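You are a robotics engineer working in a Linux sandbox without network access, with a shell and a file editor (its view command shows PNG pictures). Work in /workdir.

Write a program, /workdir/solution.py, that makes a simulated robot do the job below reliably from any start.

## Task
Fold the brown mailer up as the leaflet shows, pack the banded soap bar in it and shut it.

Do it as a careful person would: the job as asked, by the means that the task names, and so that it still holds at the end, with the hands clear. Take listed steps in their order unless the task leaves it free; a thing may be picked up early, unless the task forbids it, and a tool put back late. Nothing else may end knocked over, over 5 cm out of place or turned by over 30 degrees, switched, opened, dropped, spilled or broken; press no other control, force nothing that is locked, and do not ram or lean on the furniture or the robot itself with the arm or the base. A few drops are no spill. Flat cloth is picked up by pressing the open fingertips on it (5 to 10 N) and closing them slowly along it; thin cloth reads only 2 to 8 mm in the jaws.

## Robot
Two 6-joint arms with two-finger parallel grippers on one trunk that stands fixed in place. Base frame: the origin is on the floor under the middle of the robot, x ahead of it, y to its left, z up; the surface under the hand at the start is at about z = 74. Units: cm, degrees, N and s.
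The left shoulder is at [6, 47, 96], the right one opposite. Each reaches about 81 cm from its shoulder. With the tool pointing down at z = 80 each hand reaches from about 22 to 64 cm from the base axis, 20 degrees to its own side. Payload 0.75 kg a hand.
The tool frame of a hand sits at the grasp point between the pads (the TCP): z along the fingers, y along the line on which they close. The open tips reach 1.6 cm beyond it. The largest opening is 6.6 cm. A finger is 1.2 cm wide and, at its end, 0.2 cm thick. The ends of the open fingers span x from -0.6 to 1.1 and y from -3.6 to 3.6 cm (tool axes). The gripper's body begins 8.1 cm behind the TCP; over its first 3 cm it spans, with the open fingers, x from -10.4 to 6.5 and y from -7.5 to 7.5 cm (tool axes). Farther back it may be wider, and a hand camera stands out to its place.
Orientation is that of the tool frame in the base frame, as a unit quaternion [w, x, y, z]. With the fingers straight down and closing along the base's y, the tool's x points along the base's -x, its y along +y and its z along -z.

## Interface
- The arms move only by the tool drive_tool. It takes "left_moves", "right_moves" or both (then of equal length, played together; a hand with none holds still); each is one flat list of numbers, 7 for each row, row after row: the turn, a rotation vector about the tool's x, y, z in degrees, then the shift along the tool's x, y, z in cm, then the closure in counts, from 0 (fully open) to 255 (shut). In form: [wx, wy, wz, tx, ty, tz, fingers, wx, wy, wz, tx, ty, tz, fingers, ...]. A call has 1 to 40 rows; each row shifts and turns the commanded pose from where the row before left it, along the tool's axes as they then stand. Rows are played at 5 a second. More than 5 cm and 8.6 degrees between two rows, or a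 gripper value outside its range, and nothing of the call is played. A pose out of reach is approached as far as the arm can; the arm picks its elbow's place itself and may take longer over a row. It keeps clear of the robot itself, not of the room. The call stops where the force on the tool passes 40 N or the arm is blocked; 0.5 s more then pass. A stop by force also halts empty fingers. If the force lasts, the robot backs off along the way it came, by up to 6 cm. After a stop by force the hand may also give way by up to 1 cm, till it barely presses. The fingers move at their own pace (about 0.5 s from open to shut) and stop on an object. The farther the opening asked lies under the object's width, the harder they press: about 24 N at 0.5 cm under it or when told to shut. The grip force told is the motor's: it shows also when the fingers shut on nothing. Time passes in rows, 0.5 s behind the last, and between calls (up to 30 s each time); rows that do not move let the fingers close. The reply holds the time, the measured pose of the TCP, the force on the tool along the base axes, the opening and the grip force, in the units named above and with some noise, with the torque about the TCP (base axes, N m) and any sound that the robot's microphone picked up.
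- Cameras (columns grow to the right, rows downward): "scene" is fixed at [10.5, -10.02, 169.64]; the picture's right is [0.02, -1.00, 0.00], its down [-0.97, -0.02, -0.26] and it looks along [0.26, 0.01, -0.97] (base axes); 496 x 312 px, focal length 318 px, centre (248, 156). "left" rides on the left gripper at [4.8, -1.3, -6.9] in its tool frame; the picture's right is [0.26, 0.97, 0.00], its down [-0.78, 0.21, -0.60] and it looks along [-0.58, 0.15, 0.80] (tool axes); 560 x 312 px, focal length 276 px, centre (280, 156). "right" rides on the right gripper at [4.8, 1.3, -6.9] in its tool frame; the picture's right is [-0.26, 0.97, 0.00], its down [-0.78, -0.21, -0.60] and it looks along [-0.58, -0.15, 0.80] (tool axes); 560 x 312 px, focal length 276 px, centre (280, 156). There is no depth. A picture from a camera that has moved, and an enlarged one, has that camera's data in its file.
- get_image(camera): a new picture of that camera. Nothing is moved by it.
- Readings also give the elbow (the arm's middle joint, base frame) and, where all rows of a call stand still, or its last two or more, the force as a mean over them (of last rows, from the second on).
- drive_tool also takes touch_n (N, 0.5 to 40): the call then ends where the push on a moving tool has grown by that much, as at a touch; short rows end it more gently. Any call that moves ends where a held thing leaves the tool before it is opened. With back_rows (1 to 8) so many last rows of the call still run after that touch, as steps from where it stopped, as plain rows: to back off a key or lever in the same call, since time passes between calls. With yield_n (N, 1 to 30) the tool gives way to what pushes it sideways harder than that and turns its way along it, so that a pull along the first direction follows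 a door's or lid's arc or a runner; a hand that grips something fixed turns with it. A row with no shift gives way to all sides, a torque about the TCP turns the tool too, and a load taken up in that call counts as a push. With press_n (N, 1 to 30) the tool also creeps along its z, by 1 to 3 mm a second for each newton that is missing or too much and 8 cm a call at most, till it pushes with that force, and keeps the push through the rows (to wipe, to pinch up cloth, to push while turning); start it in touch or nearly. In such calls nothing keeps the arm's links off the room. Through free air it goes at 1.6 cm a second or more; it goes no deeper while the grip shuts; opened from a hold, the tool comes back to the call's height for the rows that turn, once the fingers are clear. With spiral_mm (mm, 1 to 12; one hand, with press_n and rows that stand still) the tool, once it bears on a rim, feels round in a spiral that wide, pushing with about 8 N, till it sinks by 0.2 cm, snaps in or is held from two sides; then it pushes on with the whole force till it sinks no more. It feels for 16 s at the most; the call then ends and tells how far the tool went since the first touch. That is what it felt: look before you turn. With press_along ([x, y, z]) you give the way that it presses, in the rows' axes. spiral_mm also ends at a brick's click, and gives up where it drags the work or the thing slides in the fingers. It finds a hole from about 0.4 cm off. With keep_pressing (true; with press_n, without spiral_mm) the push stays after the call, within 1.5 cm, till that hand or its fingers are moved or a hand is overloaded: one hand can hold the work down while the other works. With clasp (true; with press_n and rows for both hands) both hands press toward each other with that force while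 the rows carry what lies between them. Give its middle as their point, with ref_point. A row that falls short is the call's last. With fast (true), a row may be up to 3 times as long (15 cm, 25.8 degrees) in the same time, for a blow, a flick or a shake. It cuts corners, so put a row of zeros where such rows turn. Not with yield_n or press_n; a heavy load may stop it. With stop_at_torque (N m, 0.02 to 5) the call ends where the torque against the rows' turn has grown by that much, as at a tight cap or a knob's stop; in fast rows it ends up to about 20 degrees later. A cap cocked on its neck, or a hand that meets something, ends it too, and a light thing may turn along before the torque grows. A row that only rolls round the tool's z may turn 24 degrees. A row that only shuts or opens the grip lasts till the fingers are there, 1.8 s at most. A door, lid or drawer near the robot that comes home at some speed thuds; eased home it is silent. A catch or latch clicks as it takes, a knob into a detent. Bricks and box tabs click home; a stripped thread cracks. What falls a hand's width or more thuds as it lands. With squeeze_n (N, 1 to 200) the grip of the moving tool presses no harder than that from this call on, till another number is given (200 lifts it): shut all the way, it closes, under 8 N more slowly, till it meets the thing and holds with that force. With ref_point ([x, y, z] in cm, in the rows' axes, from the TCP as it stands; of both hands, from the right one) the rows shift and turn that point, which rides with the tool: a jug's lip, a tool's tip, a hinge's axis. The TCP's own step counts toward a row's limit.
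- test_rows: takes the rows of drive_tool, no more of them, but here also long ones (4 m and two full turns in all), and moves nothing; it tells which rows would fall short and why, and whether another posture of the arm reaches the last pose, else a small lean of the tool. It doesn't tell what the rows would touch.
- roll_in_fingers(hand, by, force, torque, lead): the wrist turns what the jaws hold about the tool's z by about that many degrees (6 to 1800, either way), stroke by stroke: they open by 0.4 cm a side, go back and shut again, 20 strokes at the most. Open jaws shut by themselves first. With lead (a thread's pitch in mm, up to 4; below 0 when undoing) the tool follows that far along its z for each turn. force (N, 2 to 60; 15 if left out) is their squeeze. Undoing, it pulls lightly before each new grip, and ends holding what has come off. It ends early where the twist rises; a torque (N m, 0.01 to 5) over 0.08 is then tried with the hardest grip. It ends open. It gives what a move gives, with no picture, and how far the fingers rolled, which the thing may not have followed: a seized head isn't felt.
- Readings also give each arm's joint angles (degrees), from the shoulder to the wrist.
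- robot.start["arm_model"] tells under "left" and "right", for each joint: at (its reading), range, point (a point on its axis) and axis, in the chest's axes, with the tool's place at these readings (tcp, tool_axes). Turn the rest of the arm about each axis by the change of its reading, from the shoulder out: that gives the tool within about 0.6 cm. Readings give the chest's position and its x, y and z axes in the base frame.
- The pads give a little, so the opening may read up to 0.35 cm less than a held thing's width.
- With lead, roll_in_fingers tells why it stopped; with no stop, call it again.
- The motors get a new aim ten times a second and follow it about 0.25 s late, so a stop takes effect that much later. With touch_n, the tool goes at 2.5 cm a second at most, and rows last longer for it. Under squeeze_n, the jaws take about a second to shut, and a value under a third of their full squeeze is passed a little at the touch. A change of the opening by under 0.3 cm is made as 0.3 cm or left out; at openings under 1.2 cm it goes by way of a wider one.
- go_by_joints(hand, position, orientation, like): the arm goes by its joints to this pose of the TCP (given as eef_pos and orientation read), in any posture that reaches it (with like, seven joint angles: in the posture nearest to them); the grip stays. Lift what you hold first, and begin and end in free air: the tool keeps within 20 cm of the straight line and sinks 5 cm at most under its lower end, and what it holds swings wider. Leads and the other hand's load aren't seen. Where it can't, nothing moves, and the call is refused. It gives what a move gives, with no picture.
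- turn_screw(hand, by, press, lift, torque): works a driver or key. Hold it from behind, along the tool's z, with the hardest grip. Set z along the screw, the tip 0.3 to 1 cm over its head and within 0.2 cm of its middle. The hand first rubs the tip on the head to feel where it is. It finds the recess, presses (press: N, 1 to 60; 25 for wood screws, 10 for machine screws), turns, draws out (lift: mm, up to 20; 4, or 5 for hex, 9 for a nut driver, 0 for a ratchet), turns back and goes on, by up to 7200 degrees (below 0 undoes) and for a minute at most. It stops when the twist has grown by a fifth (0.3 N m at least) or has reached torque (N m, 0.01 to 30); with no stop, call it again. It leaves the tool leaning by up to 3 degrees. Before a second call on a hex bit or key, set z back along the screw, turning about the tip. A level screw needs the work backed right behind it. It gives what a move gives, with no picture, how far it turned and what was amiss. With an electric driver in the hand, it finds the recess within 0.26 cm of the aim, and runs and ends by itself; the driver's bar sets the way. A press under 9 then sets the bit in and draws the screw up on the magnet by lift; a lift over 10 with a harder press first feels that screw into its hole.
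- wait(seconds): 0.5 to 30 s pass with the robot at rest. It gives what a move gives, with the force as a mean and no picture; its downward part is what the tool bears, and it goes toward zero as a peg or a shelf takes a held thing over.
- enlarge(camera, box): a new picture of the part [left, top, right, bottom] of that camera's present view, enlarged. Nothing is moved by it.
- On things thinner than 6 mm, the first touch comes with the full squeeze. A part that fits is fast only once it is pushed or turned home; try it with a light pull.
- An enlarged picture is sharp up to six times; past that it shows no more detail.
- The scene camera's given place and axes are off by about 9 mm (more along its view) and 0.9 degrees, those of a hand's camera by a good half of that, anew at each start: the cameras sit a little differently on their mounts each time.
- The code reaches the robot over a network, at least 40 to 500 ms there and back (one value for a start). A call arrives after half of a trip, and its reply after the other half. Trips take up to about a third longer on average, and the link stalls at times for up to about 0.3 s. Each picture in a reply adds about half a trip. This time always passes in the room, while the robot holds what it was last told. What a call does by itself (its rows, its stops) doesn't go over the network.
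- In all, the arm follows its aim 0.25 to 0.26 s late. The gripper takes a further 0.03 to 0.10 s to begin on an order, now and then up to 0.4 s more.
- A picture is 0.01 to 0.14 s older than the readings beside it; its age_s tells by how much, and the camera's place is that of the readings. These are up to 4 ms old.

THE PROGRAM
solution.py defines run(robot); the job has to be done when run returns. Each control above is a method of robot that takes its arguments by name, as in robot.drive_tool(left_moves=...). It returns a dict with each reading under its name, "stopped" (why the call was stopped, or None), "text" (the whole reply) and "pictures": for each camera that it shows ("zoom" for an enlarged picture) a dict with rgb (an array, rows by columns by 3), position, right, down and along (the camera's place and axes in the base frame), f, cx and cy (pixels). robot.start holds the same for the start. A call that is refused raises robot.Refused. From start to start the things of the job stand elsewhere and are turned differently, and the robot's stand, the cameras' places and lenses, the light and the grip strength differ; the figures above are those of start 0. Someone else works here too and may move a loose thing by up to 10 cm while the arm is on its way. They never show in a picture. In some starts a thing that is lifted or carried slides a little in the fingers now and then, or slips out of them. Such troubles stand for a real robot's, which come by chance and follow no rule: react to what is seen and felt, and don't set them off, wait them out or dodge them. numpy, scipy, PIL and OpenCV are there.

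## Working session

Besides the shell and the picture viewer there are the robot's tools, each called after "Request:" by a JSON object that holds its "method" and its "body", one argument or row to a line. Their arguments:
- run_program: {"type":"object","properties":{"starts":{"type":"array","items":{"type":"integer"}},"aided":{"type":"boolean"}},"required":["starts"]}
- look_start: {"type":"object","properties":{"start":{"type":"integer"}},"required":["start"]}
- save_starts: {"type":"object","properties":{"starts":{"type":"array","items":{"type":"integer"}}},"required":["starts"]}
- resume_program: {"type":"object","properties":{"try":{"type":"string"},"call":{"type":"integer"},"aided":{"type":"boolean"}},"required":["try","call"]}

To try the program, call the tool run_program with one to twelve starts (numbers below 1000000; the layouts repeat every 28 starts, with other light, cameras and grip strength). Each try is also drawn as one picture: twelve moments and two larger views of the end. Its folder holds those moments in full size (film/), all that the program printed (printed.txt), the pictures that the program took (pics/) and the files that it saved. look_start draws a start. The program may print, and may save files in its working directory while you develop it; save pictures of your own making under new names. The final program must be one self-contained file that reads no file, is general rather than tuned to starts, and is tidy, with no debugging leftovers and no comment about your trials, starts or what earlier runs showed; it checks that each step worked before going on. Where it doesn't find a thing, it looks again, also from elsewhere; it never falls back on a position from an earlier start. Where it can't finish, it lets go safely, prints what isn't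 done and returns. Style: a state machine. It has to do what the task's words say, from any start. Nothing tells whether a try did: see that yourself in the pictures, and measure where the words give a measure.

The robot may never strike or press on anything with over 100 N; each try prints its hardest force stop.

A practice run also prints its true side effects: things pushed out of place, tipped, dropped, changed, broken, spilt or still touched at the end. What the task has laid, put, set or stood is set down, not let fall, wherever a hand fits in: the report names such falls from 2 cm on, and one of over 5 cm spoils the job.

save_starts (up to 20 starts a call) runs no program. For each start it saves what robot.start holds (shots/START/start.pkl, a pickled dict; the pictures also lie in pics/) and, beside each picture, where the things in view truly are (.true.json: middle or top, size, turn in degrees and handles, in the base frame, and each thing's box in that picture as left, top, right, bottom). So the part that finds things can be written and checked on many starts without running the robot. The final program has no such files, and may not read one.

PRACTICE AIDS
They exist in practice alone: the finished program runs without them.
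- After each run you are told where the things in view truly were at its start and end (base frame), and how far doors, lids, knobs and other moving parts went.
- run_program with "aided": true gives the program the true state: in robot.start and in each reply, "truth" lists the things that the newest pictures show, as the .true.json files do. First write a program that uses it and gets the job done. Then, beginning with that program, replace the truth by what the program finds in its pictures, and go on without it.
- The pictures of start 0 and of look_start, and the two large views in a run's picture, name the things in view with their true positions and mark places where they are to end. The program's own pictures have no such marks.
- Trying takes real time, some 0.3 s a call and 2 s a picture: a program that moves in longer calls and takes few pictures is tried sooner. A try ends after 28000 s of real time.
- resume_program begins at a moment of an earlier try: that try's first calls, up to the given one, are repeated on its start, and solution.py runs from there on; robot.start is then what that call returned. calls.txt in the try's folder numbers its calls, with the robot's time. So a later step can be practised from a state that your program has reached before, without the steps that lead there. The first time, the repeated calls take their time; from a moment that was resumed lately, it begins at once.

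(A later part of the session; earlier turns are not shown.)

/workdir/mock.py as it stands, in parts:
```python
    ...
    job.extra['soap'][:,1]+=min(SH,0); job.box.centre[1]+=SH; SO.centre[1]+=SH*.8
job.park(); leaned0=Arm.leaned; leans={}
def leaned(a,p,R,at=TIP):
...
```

```bash
cd /workdir && sed -i 's/^job.park(); leaned0=Arm.leaned; leans={}/leaned0=Arm.leaned; leans={}; job.park()/' mock.py && LAY=15 ./mock.py "range(1,19)" | cut -c1-230 > /tmp/a15.txt; ./mock.py "range(1,19)" | cut -c1-230 > /tmp/a0.txt; wc -l /tmp/a15.txt /tmp/a0.txt; cat /tmp/a15.txt | sed -E 's/ [lr]\.finger[-+]1\/[a-z ]+=[0-9.]+//g' | grep -v -E '^  [a-z_:0-9<]+ [lr]+ *$'
```

```text
   87 /tmp/a15.txt
   75 /tmp/a0.txt
  162 total
1 lift the front wall
  approach:66<lift_front:312 r  r.lean[ 1. -8.] 
  approach:67<lift_front:312 r  r.lean[ 1. -7.] 
  together:114<lift_front:314 rl  r.lean[ 1. -8.] 
  together:114<lift_front:316 rl  r.lean[  2. -12.] 
  together:114<lift_front:318 rl  r.lean[  2. -12.] 
  withdraw:76<lift_front:320 lr  r.lean[  2. -13.] 
2 fold the front wall up
  together:114<sweep_front:338 rl  r.lean[ 1. -3.] 
  together:114<sweep_front:341 rl  r.lean[ 1. -2.] 
3 raise the back wall
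  approach:66<pinch_front:127 r  r.lean[ 1. -8.] 
  approach:67<pinch_front:127 r  r.lean[ 2. -9.] 
  shut_on_card:-872<pinch_front:128 r  r.lean[  2. -12.] 
  tip_up:138<raise_back:371 r  r.lean[  3. -12.] 
  raise_back:373 r  r.lean[  3. -12.] 
  let_go:80<raise_back:374 r  r.lean[  2. -12.] 
  withdraw:76<let_go:81 r  r.lean[  2. -11.] 
  approach:66<hold:85 r  r.lean[  2. -10.] 
  approach:67<hold:85 r q2=59..64 r.lean[  3. -13.] r.cam/front=0.5 r.cam/right front ear=0.7
  hold:86<hold_floor:90 r q2=65..65 r.lean[  3. -14.] r.cam/front=0.4 r.cam/right front ear=0.5
  together:114<raise_back:376 lr q2=32..65 r.lean[  3. -14.] r.cam/front=0.4 r.cam/right front ear=0.5
  together:114<raise_back:377 lr q2=34..65 r.lean[  3. -14.] r.cam/front=0.4 r.cam/right front ear=0.5
  withdraw:76<raise_back:378 r q2=56..65 r.lean[  3. -13.] r.cam/front=0.4 r.cam/right front ear=0.5
  together:114<raise_back:384 lr  r.rail/right wing=0.8
  together:114<raise_back:387 lr  r.rail/right wing=0.8
4 crease the back wall
  together:114<crease_back:403 lr  r.rail/right wing=0.8
  together:114<crease_back:409 lr  r.rail/right wing=0.8
5 fold the left ears in
  approach:67<hold:85 r  r.rail/lid=0.8 r.rail/right wing=0.9
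  hold:86<hold_floor:90 r  r.rail/lid=0.6 r.rail/right wing=0.7
  together:114<fold_ear:426 lr  l.motor/left wing=0.0 l.rail/left wing=0.0 r.rail/lid=0.6 r.rail/right wing=0.7 l.rail/lid=0.7
  together:114<fold_ear:429 lr  l.rail/left wing=0.2 l.motor/left wing=0.3 r.rail/lid=0.6 r.rail/right wing=0.7
  together:114<fold_ear:426 lr  l.cam/left wing=0.1 r.rail/lid=0.6 r.rail/right wing=0.7
  together:114<fold_ear:429 lr  l.cam/left wing=0.1 r.rail/lid=0.6 r.rail/right wing=0.7
  withdraw:76<fold_ears:443 r  r.rail/lid=0.7 r.rail/right wing=0.7
6 fold the right ears in
  approach:66<fold_ear:425 r  r.lean[  2. -10.]
  approach:67<fold_ear:425 r q2=65..67 r.lean[ 14. -36.] r.cam/table=-1.5
  together:114<fold_ear:426 rl q2=41..67 r.lean[  8. -27.] r.dummy/tuck=0.5 r.rail/right wing=0.8 r.dummy/right wing=0.8 r.dummy/lid=0.9
  together:114<fold_ear:429 rl  r.dummy/tuck=1.1 r.dummy/right wing=1.1
7 raise the left wall
8 roll the left wall in
  slide:176<fold_side:560 l  l.cam/left wing=0.0 l.cam/lid=0.0 l.rail/left wing=0.5 l.motor/left wing=0.7 l.cam/tuck=1.0
9 raise the right wall
  raise_side:485<<lambda>:797 l 
10 roll the right wall in
  together:114<roll_side:522 rl  r.cam/right wing=0.8 r.cam/lid=1.0
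  latch_side:531<fold_side:557 r  r.cam/right wing=0.9 r.cam/lid=1.1
  latch_side:532<fold_side:557 r  r.cam/right wing=1.0 r.cam/lid=1.2
  latch_side:540<fold_side:557 r  r.cam/right wing=1.0 r.cam/lid=1.2
  latch_side:544<fold_side:557 r  r.cam/right wing=1.0 r.cam/lid=1.2
  let_go:80<fold_side:561 r  r.cam/right wing=1.0 r.cam/lid=1.2
  withdraw:76<let_go:81 r  r.cam/right wing=1.1
11 open the lid wide
  open_lid:578 r  r.lean[-2.  1.] 
  together:114<open_lid:580 rl  r.lean[-7. -6.]
  together:114<open_lid:583 rl  r.lean[-6. -6.]
  withdraw:76<open_lid:585 r  r.lean[-3. -1.] 
12 pack the soap bar
  take_soap:610<pack_soap:631 r  r.lean[ -0. -21.] 
  carry_soap:-873<pack_soap:634 r  r.rail/right wing=1.0
  carry_soap:-873<pack_soap:637 r  r.lean[ 0. -5.] 
  carry_soap:-873<pack_soap:639 r  r.lean[ 0. -5.] r.rail/lid=1.1 r.cam/right top=1.1
  pack_soap:640 r q2=64..64 r.lean[ 0. -4.] r.cam/right top=0.4 r.cam/right inner=0.4 r.rail/lid=0.5 r.cam/right outer=1.0 r.cam/right front ear=1.1
  pack_soap:643 r q2=64..64 r.lean[ 0. -4.] r.cam/right top=0.4 r.cam/right inner=0.4 r.rail/lid=0.5 r.cam/right outer=1.0 r.cam/right front ear=1.1
  pack_soap:644 r  r.lean[ 0. -5.] 
13 fold the tuck flap
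  approach:66<take_flap:658 l q2=1..67 l.lean[ -2. -10.] l.forearm/leaflet=0.0 l.motor/leaflet=0.0
  approach:67<take_flap:658 l q2=67..67 l.lean[-2. -8.] l.forearm/leaflet=0.0 l.motor/leaflet=0.2
  shut_on_card:-872<take_flap:659 l q2=67..67 l.lean[-1. -5.] 
TROUBLE 13 the right hand does not reach [48.  1. 89.] ['fold_tuck:697', 'twist:664']
rows 1886
```

```bash
cd /workdir && cat /tmp/a0.txt | sed -E 's/ [lr]\.finger[-+]1\/[a-z ]+=[0-9.]+//g' | grep -v -E '^  [a-z_:0-9<]+ [lr]+ *$'
```

```text
1 lift the front wall
2 fold the front wall up
3 raise the back wall
  together:114<raise_back:384 lr  r.rail/right wing=0.8
  together:114<raise_back:387 lr  r.rail/right wing=0.8
4 crease the back wall
  together:114<crease_back:403 lr  r.rail/right wing=0.8
  together:114<crease_back:409 lr  r.rail/right wing=0.8
5 fold the left ears in
  approach:67<hold:85 r  r.rail/lid=0.8 r.rail/right wing=0.9
  hold:86<hold_floor:90 r  r.rail/lid=0.6 r.rail/right wing=0.7
  together:114<fold_ear:426 lr  l.rail/left wing=0.0 l.motor/left wing=0.0 r.rail/lid=0.6 r.rail/right wing=0.7 l.rail/lid=0.7
  together:114<fold_ear:429 lr  l.rail/left wing=0.2 l.motor/left wing=0.3 r.rail/lid=0.6 r.rail/right wing=0.7
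  together:114<fold_ear:426 lr  l.cam/left wing=0.1 r.rail/lid=0.6 r.rail/right wing=0.7
  together:114<fold_ear:429 lr  l.cam/left wing=0.1 r.rail/lid=0.6 r.rail/right wing=0.7
  withdraw:76<fold_ears:443 r  r.rail/lid=0.7 r.rail/right wing=0.7
6 fold the right ears in
  approach:67<fold_ear:425 r  r.rail/right wing=1.2
  together:114<fold_ear:426 rl  r.dummy/tuck=0.5 r.rail/right wing=0.8 r.dummy/right wing=0.8 r.dummy/lid=0.9
  together:114<fold_ear:429 rl  r.dummy/tuck=1.1 r.dummy/right wing=1.1
7 raise the left wall
8 roll the left wall in
  slide:176<fold_side:560 l  l.cam/left wing=0.0 l.motor/left wing=0.1 l.cam/lid=0.5 l.rail/left wing=0.6
9 raise the right wall
  raise_side:485<<lambda>:797 l 
10 roll the right wall in
  together:114<roll_side:522 rl  r.cam/right wing=0.8 r.cam/lid=1.0
  latch_side:531<fold_side:557 r  r.cam/right wing=0.9 r.cam/lid=1.1
  latch_side:532<fold_side:557 r  r.cam/right wing=1.0 r.cam/lid=1.2
  latch_side:540<fold_side:557 r  r.cam/right wing=1.0 r.cam/lid=1.2
  latch_side:544<fold_side:557 r  r.cam/right wing=1.0 r.cam/lid=1.2
  let_go:80<fold_side:561 r  r.cam/right wing=1.0 r.cam/lid=1.2
  withdraw:76<let_go:81 r  r.cam/right wing=1.1
11 open the lid wide
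12 pack the soap bar
13 fold the tuck flap
14 turn the wings in
15 fold the right wing
16 fold the left wing
17 bring the lid forward
  approach:67<hold_left_wall:99 l q6=-166..-164 
  hold_left_wall:100<lower_lid:723 l q6=-165..-165
18 shut the lid
  approach:67<hold_left_wall:99 l q6=-166..-164 
  hold_left_wall:100<tuck_in:752 l q6=-165..-165
  bear_on_lid:745<tuck_in:757 r  r.cam/tuck=0.6
  bear_on_lid:745<tuck_in:759 r  r.rail/tuck=0.9 r.rail/lid=1.0
  bear_on_lid:745<shut_lid:769 r  r.motor/tuck=0.0 r.rail/lid=0.0 r.rail/tuck=0.0 r.cam/tuck=0.9
rows 2478
```

```bash
cd /workdir; ls; wc -l dev/*.py; cat dev/core.py
```

```text
__pycache__
dev
ed.py
geo1.py
last.sh
mk.py
mk.sh
mock.py
old
pics
pry.sh
rect.py
res.py
runs
sheet.py
shots
solution.py
start0
    16 dev/an1.py
    26 dev/an2.py
    42 dev/an3.py
    29 dev/an4.py
    22 dev/an5.py
   107 dev/box.py
    51 dev/coll.py
   417 dev/core.py
    87 dev/dbg.py
    10 dev/e1.py
    28 dev/e10.py
    16 dev/e11.py
    19 dev/e2.py
    12 dev/e3.py
    32 dev/e4.py
    28 dev/e5.py
    21 dev/e6.py
    28 dev/e7.py
    29 dev/e8.py
    20 dev/e9.py
    44 dev/earscan.py
     7 dev/exp.py
    33 dev/kin.py
   112 dev/lib0.py
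    14 dev/lk.py
    42 dev/reachscan.py
    24 dev/scan.py
   366 dev/see.py
   869 dev/task.py
   594 dev/task_v1.py
    71 dev/vis0.py
  3216 total
import re
from collections import Counter, namedtuple
from contextlib import suppress

import cv2
import numpy as np
from scipy import ndimage
from scipy.optimize import least_squares
from scipy.spatial.transform import Rotation

HANDS = ("left", "right")
SIDE = {"left": 1, "right": -1}
TABLE = 74.0
UP = np.array([0.0, 0.0, 1.0])


class Trouble(Exception):
    """A step did not come out as it should; it may be tried again."""


class Lost(Exception):
    """The job cannot go on."""


# ---------------------------------------------------------------- geometry

def vec(*values):
    return np.array(values, float)


def unit(v):
    v = np.asarray(v, float)
    return v / np.linalg.norm(v)


def cross(a, b):
    return a[..., [1, 2, 0]] * b[..., [2, 0, 1]] - a[..., [2, 0, 1]] * b[..., [1, 2, 0]]


def turn(rotvec):
    """Rotation matrix of a rotation vector given in degrees."""
    x, y, z = rotvec
    size = (x * x + y * y + z * z) ** 0.5
    if size < 1e-9:
        return np.eye(3)
    k = np.array([[0, -z, y], [z, 0, -x], [-y, x, 0]]) / size
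    angle = np.radians(size)
    return np.eye(3) + np.sin(angle) * k + (1 - np.cos(angle)) * (k @ k)


def rotvec(R):
    """Rotation vector, in degrees, of a rotation matrix."""
    v = vec(R[2, 1] - R[1, 2], R[0, 2] - R[2, 0], R[1, 0] - R[0, 1]) / 2
    sine, cosine = np.sqrt(v @ v), (R[0, 0] + R[1, 1] + R[2, 2] - 1) / 2
    if cosine < -0.9:
        return np.degrees(Rotation.from_matrix(R).as_rotvec())
    return np.degrees(v * (np.arctan2(sine, cosine) / sine if sine > 1e-9 else 1.0))


def rx(a):
    return turn((a, 0, 0))


def ry(a):
    return turn((0, a, 0))


def rz(a):
    return turn((0, 0, a))


def sin(a):
    return np.sin(np.radians(a))


def cos(a):
    return np.cos(np.radians(a))


def wrap(a):
    return (a + 180.0) % 360.0 - 180.0


def tool_axes(z, x):
    """Tool frame with the fingers along z and its x axis as near to x as can be."""
    z = unit(z)
    x = np.asarray(x, float)
    x = unit(x - z * (x @ z))
    return np.column_stack([x, cross(z, x), z])


def lean(forward, sideways):
    """Direction of fingers that point down, tipped this far ahead and to the left (degrees)."""
    size = np.hypot(forward, sideways)
    return vec(forward * sin(size) / max(size, 1e-9), sideways * sin(size) / max(size, 1e-9), -cos(size))


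def slanted(name, tilt, bearing, roll):
    """Axes of a hand whose fingers lean by `tilt` ahead (bearing 0) or toward the other hand's side (90)."""
    s = SIDE[name]
    return tool_axes(lean(tilt * cos(bearing), -s * tilt * sin(bearing)), (-1, 0, 0)) @ rz(s * roll)


DOWN = tool_axes((0, 0, -1), (-1, 0, 0))


# ---------------------------------------------------------------- arms

JOINTS = [0, 1, 3, 4, 5, 6]
FRICTION = vec(0.15, 0.75, 0.25, 0.15, 0.25, 0.15)       # lag of each joint, degrees
STIFFNESS = vec(43, 265, 227, 10.4, 37, 10.4) * 1.5      # N m / rad
FULL_GAP = 6.6
OPEN, SHUT = 0, 255
TIP = vec(0.45, 0.0, 1.6)                                # end of the shut fingers, tool axes


def finger_tip(finger, gap=FULL_GAP):
    """End of the pad of the finger on the tool's +y (1) or -y (-1) side."""
    return TIP + vec(0, finger * gap / 2, 0)


def closure(gap):
    return float(np.clip(SHUT * (1 - gap / FULL_GAP), OPEN, SHUT))


class Aim:
    """Where the tool point `at` is to be, the tool's axes, the closure, and the push there (N)."""

    def __init__(self, point, R, grip=None, at=TIP, push=(0, 0, 0)):
        self.point, self.R, self.grip = np.array(point, float), R, grip
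        self.at, self.push = np.array(at, float), np.array(push, float)

    @property
    def tcp(self):
        return self.point - self.R @ self.at

    def but(self, shift=(0, 0, 0), **changes):
        fields = dict(point=self.point + shift, R=self.R, grip=self.grip, at=self.at, push=self.push)
        return Aim(**{**fields, **changes})


class Arm:
    """One arm: its kinematics, its calibration, and what it was last told."""

    def __init__(self, name, start):
        model = start["arm_model"][name]
        chest = vec(*start["chest position"])
        self.name = name
        self.zero = vec(*model["at"])[JOINTS]
        self.limits = np.array(model["range"], float)[JOINTS]
        self.axes = np.array([unit(model["axis"][j]) for j in JOINTS])
        self.points = np.array(model["point"], float)[JOINTS] + chest
        self.home = (vec(*model["tcp"]) + chest, Rotation.from_matrix(np.array(model["tool_axes"]).T).as_matrix())
        self.offsets, self.shift = np.zeros(6), np.zeros(3)     # true angles and base against the readings
        self.bias, self.friction = np.zeros(6), FRICTION.copy()  # what a command has to lead by
        self.read(start)
        self.command = self.chain(self.q)[:2]
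        self.aim = Aim(*self.pose(), OPEN, at=(0, 0, 0))
        self.goal = self.q.copy()

    def read(self, reply):
        w, x, y, z = reply[self.name + "_orientation"]
        angles = vec(*reply[self.name + "_joint angles"])[JOINTS]
        self.q = self.solve(vec(*reply[self.name + "_eef_pos"]), Rotation.from_quat([x, y, z, w]).as_matrix(), angles)
        self.gap = reply[self.name + "_finger_gap"]
        self.force = vec(*reply[self.name + "_ft_force"])  #DEV

    def correct(self, offsets, shift):
        self.offsets, self.shift = offsets, shift
        self.rest()

    def rest(self):
        """Take the place where the hand is for its aim."""
        self.goal, self.aim = self.q.copy(), Aim(*self.pose(), self.aim.grip, at=(0, 0, 0))

    def chain(self, q):
        R, t = np.eye(3), np.zeros(3)
        axes, points = np.empty((6, 3)), np.empty((6, 3))
        for j in range(6):
            axes[j], points[j] = R @ self.axes[j], R @ self.points[j] + t
            R = R @ turn(self.axes[j] * (q[j] - self.zero[j]))
            t = points[j] - R @ self.points[j]
        return R @ self.home[0] + t, R @ self.home[1], axes, points

    def solve(self, p, R, q):
        q = np.array(q, float)
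        for _ in range(30):
            p1, R1, axes, points = self.chain(q)
            error = np.concatenate([p - p1, 20 * np.radians(rotvec(R @ R1.T))])
            if error @ error < 1e-5:
                break
            J = np.vstack([cross(axes, p1 - points).T, 20 * axes.T])
            step = np.linalg.solve(J.T @ J + 0.01 * np.eye(6), J.T @ error)
            q += np.degrees(step * min(1.0, 0.4 / max(np.abs(step).max(), 1e-9)))
        return q

    def pose(self, q=None):
        """True pose of the TCP at these joint readings."""
        p, R = self.chain((self.q if q is None else q) + self.offsets)[:2]
        return p + self.shift, R

    def where(self, at=None):
        p, R = self.pose()
        return p + R @ (self.aim.at if at is None else at)

    def miss(self):
        """From the aim to where its tool point truly is."""
        return self.where() - self.aim.point

    def posture(self, p, R):
        """Rough joint angles for a pose: elbow up, wrist bent downward."""
        wrist = p - 20 * R[:, 2] - self.points[1]
        reach = np.linalg.norm(wrist)
        half = np.degrees(np.arccos(min(reach / 60.6, 1.0)))
        rise = np.degrees(np.arcsin(wrist[2] / reach))
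        q = vec(np.degrees(np.arctan2(wrist[1], wrist[0])) * self.axes[0, 2], 78.7 - rise - half, 2 * half + 11.3, 0, 0, 0)
        axes = self.chain(q)[2]
        forearm = unit(axes[3] * np.sign(axes[3] @ wrist))
        under = cross(axes[4], forearm)
        q[3] = np.degrees(np.arctan2(R[:, 2] @ cross(axes[3], under), R[:, 2] @ under))
        q[4] = np.degrees(np.arccos(np.clip(R[:, 2] @ forearm, -1, 1)))
        _, bent, axes, _ = self.chain(q)
        q[5] = rotvec(R @ bent.T) @ axes[5]
        return q

    def leaned(self, point, R, at=TIP):
        """Tool axes tipped just enough for a far point to be reached, rather in the plane of the pads than across it."""
        lever = -20 * UP - at
        for _ in range(12):
            wrist = point + R @ lever - self.shift - self.points[1]
            reach = np.linalg.norm(wrist)
            excess = reach - min(58.3, 60.6 * cos(12 - np.degrees(np.arcsin(wrist[2] / reach))) if wrist[2] < 0 else np.inf)
            if excess < 0.02:
                break
            slope = np.radians(cross(lever, wrist @ R / reach))
            way = slope * (0.15, 1, 0)
            R = R @ turn(-way * min(excess / (way @ slope), 4 / np.linalg.norm(way)))
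        return R

    def readings_for(self, aim, near=None):
        """Joint readings that bring the hand to an aim."""
        R = self.leaned(aim.point, aim.R, aim.at)
        p = aim.point - R @ aim.at
        seed = self.posture(p - self.shift, R) if near is None else near + self.offsets
        q = self.solve(p - self.shift, R, seed) - self.offsets
        beyond = (q < self.limits[:, 0] + 2) | (q > self.limits[:, 1] - 2)
        if beyond.any() or np.linalg.norm(self.pose(q)[0] - p) > 0.1:
            raise Trouble(f"the {self.name} hand does not reach {np.round(p, 1)}")
        return q

    def reaches(self, aim):
        """Whether the hand gets there as it is told."""
        try:
            return np.allclose(self.pose(self.readings_for(aim))[1], aim.R, atol=0.01)
        except Trouble:
            return False

    def give(self, q, at, push):
        """How far the joints yield to their own weight and to a push at a tool point (degrees)."""
        p, R, axes, points = self.chain(q)
        levers = cross(axes, p + R @ at - points) / 100
        sag = cross(axes, p - 10 * R[:, 2] - points)[:, 2] * vec(0, 0.017, 0.02, 0.04, 0.05, 0)
        return np.degrees(levers @ push / STIFFNESS) + sag


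class Hands:
    """Both arms, driven along true poses with their friction and sag made up for."""

    def __init__(self, robot):
        self.robot = robot
        self.arms = {name: Arm(name, robot.start) for name in HANDS}
        for arm in self.arms.values():
            arm.bias = -arm.give(arm.q, TIP, np.zeros(3))
        self.clicks = 0

    def __getitem__(self, name):
        return self.arms[name]

    def take(self, reply):
        self.reply = reply
        self.clicks += "click" in reply.get("heard", "")
        for arm in self.arms.values():
            arm.read(reply)

    def _trace(self, ways, step):
        """Joint readings, tool point, push and closure for every row of the ways."""
        rows = {name: [] for name in ways}
        last = {name: self[name].aim for name in ways}
        q = {name: self[name].goal for name in ways}
        for i in range(max(len(way) for way in ways.values())):
            legs, count = {}, 1
            for name, way in ways.items():
                a, b = last[name], way[min(i, len(way) - 1)]
                b = b.but(grip=a.grip) if b.grip is None else b
                begin, swing = a.tcp + a.R @ b.at, rotvec(a.R.T @ b.R)
                legs[name], last[name] = (a, b, begin, swing), b
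                count = max(count, np.linalg.norm(b.point - begin) / step, np.linalg.norm(swing) / min(6.5, 6 * step),
                            np.linalg.norm(b.push - a.push) / 8)
            count = int(np.ceil(count - 1e-6))
            for name, (a, b, begin, swing) in legs.items():
                for f in np.arange(1, count + 1) / count:
                    q[name] = self[name].readings_for(b.but(point=begin + (b.point - begin) * f, R=a.R @ turn(swing * f)), q[name])
                    rows[name].append((q[name], b.at, a.push + (b.push - a.push) * f, a.grip + (b.grip - a.grip) * f))
        return rows, last

    def _shorten(self, commands):
        """The same commands with rows put in wherever one would step too far."""
        short = {name: [] for name in commands}
        last = {name: self[name].command for name in commands}
        for row in zip(*commands.values()):
            steps = {name: (p - last[name][0], rotvec(last[name][1].T @ R), grip) for name, (p, R, grip) in zip(commands, row)}
            count = int(max(max(np.linalg.norm(shift) / 4.8, np.linalg.norm(swing) / 8.4) for shift, swing, _ in steps.values())) + 1
            for name, (shift, swing, grip) in steps.items():
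                p, R = last[name]
                short[name] += [(p + shift * f, R @ turn(swing * f), grip) for f in np.arange(1, count + 1) / count]
                last[name] = short[name][-1][:2]
        return short

    def _play(self, commands, **options):
        """Send commanded poses (p, R, closure), as many for each hand, as rows."""
        commands = self._shorten(commands)
        first, count = 0, len(next(iter(commands.values())))
        while first < count:
            moves, end = {}, min(first + 40, count)
            for name, poses in commands.items():
                (p0, R0), flat = self[name].command, []
                for p, R, grip in poses[first:end]:
                    flat += [*rotvec(R0.T @ R), *(R0.T @ (p - p0)), grip]
                    p0, R0 = p, R
                moves[name + "_moves"] = [float(v) for v in flat]
            self.take(self.robot.drive_tool(**moves, **options))
            stop = self.reply["stopped"] or ""
            row = re.search(r"row (\d+).*held thing left", stop)     # card that gives way between the fingers stops a call too
            first = min(first + max(int(row[1]), 1), end) if row else end
            for name, poses in commands.items():
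                self[name].command = poses[first - 1][:2]
            if stop and not (row and self.agree()):
                for arm in self.arms.values():
                    arm.command = arm.chain(arm.q)[:2]
                raise Trouble(stop)
            if "out of reach" in self.reply["text"]:
                raise Trouble("a pose was out of reach")

    def agree(self):
        """Make the robot's commanded poses the ones kept here (a stop resets those of both hands); tells whether it could."""
        try:
            for name in HANDS:
                p, R = self[name].command
                x, y, z, w = map(float, Rotation.from_matrix(R).as_quat())
                self.take(self.robot.go_by_joints(hand=name, position=[float(v) for v in p], orientation=[w, x, y, z]))
        except self.robot.Refused:
            return False
        return True

    def slacken(self):
        """Stop pushing, and take the places where the hands are for their aims."""
        for arm in self.arms.values():
            arm.rest()
        self.move({name: self[name].aim for name in HANDS}, free=False)

    def _follow(self, rows, last, free, dwell, **options):
        commands, slip = {}, {}
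        for name, trace in rows.items():
            arm, poses = self[name], []
            before, slip[name] = arm.q if free else arm.goal, np.zeros(6)
            for q, at, push, grip in trace:
                slip[name] = np.clip(slip[name] + (q - before) / 0.05, -1, 1)
                rest, before = q + arm.bias + arm.give(q, at, push), q
                poses.append((*arm.chain(rest + arm.friction * slip[name])[:2], grip))
            commands[name] = poses + poses[-1:] * dwell + [(*arm.chain(rest)[:2], grip)]
        self._play(commands, **options)
        for name, trace in rows.items():
            arm = self[name]
            arm.aim, arm.goal = last[name], trace[-1][0]
            if free:
                short = np.clip(arm.goal - arm.q, -1.0, 1.0)
                arm.bias += 0.35 * short
                arm.friction = np.clip(arm.friction + 0.15 * short * slip[name], 0.3 * FRICTION, 2.5 * FRICTION)

    def move(self, ways, step=2.5, free=True, dwell=1, **options):
        """Move each named hand straight through its aims, `step` cm a row. In free air the miss is learnt."""
        ways = {name: [way] if isinstance(way, Aim) else list(way) for name, way in ways.items()}
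        self._follow(*self._trace(ways, step), free, dwell, **options)

    def travel(self, ways):
        """Swing each named hand through its aims by the joints."""
        ways = {name: [way] if isinstance(way, Aim) else list(way) for name, way in ways.items()}
        rows, last = {name: [] for name in ways}, {name: self[name].aim for name in ways}
        q = {name: self[name].goal for name in ways}
        for i in range(max(len(way) for way in ways.values())):
            legs, count = {}, 1
            for name, way in ways.items():
                arm, a, b = self[name], last[name], way[min(i, len(way) - 1)]
                last[name] = b = b.but(grip=a.grip) if b.grip is None else b
                legs[name] = (q[name], arm.readings_for(b), a.grip, b)
                q[name] = legs[name][1]
                poses = [arm.chain(v)[:2] for v in np.linspace(*legs[name][:2], 9)]
                for (p0, R0), (p1, R1) in zip(poses, poses[1:]):
                    count = max(count, 8 * np.linalg.norm(p1 - p0) / 3.0, 8 * np.linalg.norm(rotvec(R0.T @ R1)) / 6.5)
            count = int(np.ceil(count))
            for name, (begin, end, grip, b) in legs.items():
                rows[name] += [(begin + (end - begin) * f, b.at, np.zeros(3), grip + (b.grip - grip) * f)
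                               for f in np.arange(1, count + 1) / count]
        self._follow(rows, last, True, 1)

    def settle(self, *names):
        """Bring hands that stand in free air onto their aims. Nothing is learnt from a hand that something holds up."""
        biases = {name: self[name].bias.copy() for name in names}
        for count in range(6):
            off = [name for name in names if 0.12 < np.linalg.norm(self[name].miss()) < (np.inf if count < 3 else 0.5)]
            if not off:
                break
            self.move({name: self[name].aim for name in off})
        for name in names:
            if np.linalg.norm(self[name].miss()) > 0.5:
                print("held up", name, self[name].miss(), self.reply["clock"])  #DEV
                self[name].bias = biases[name]
```

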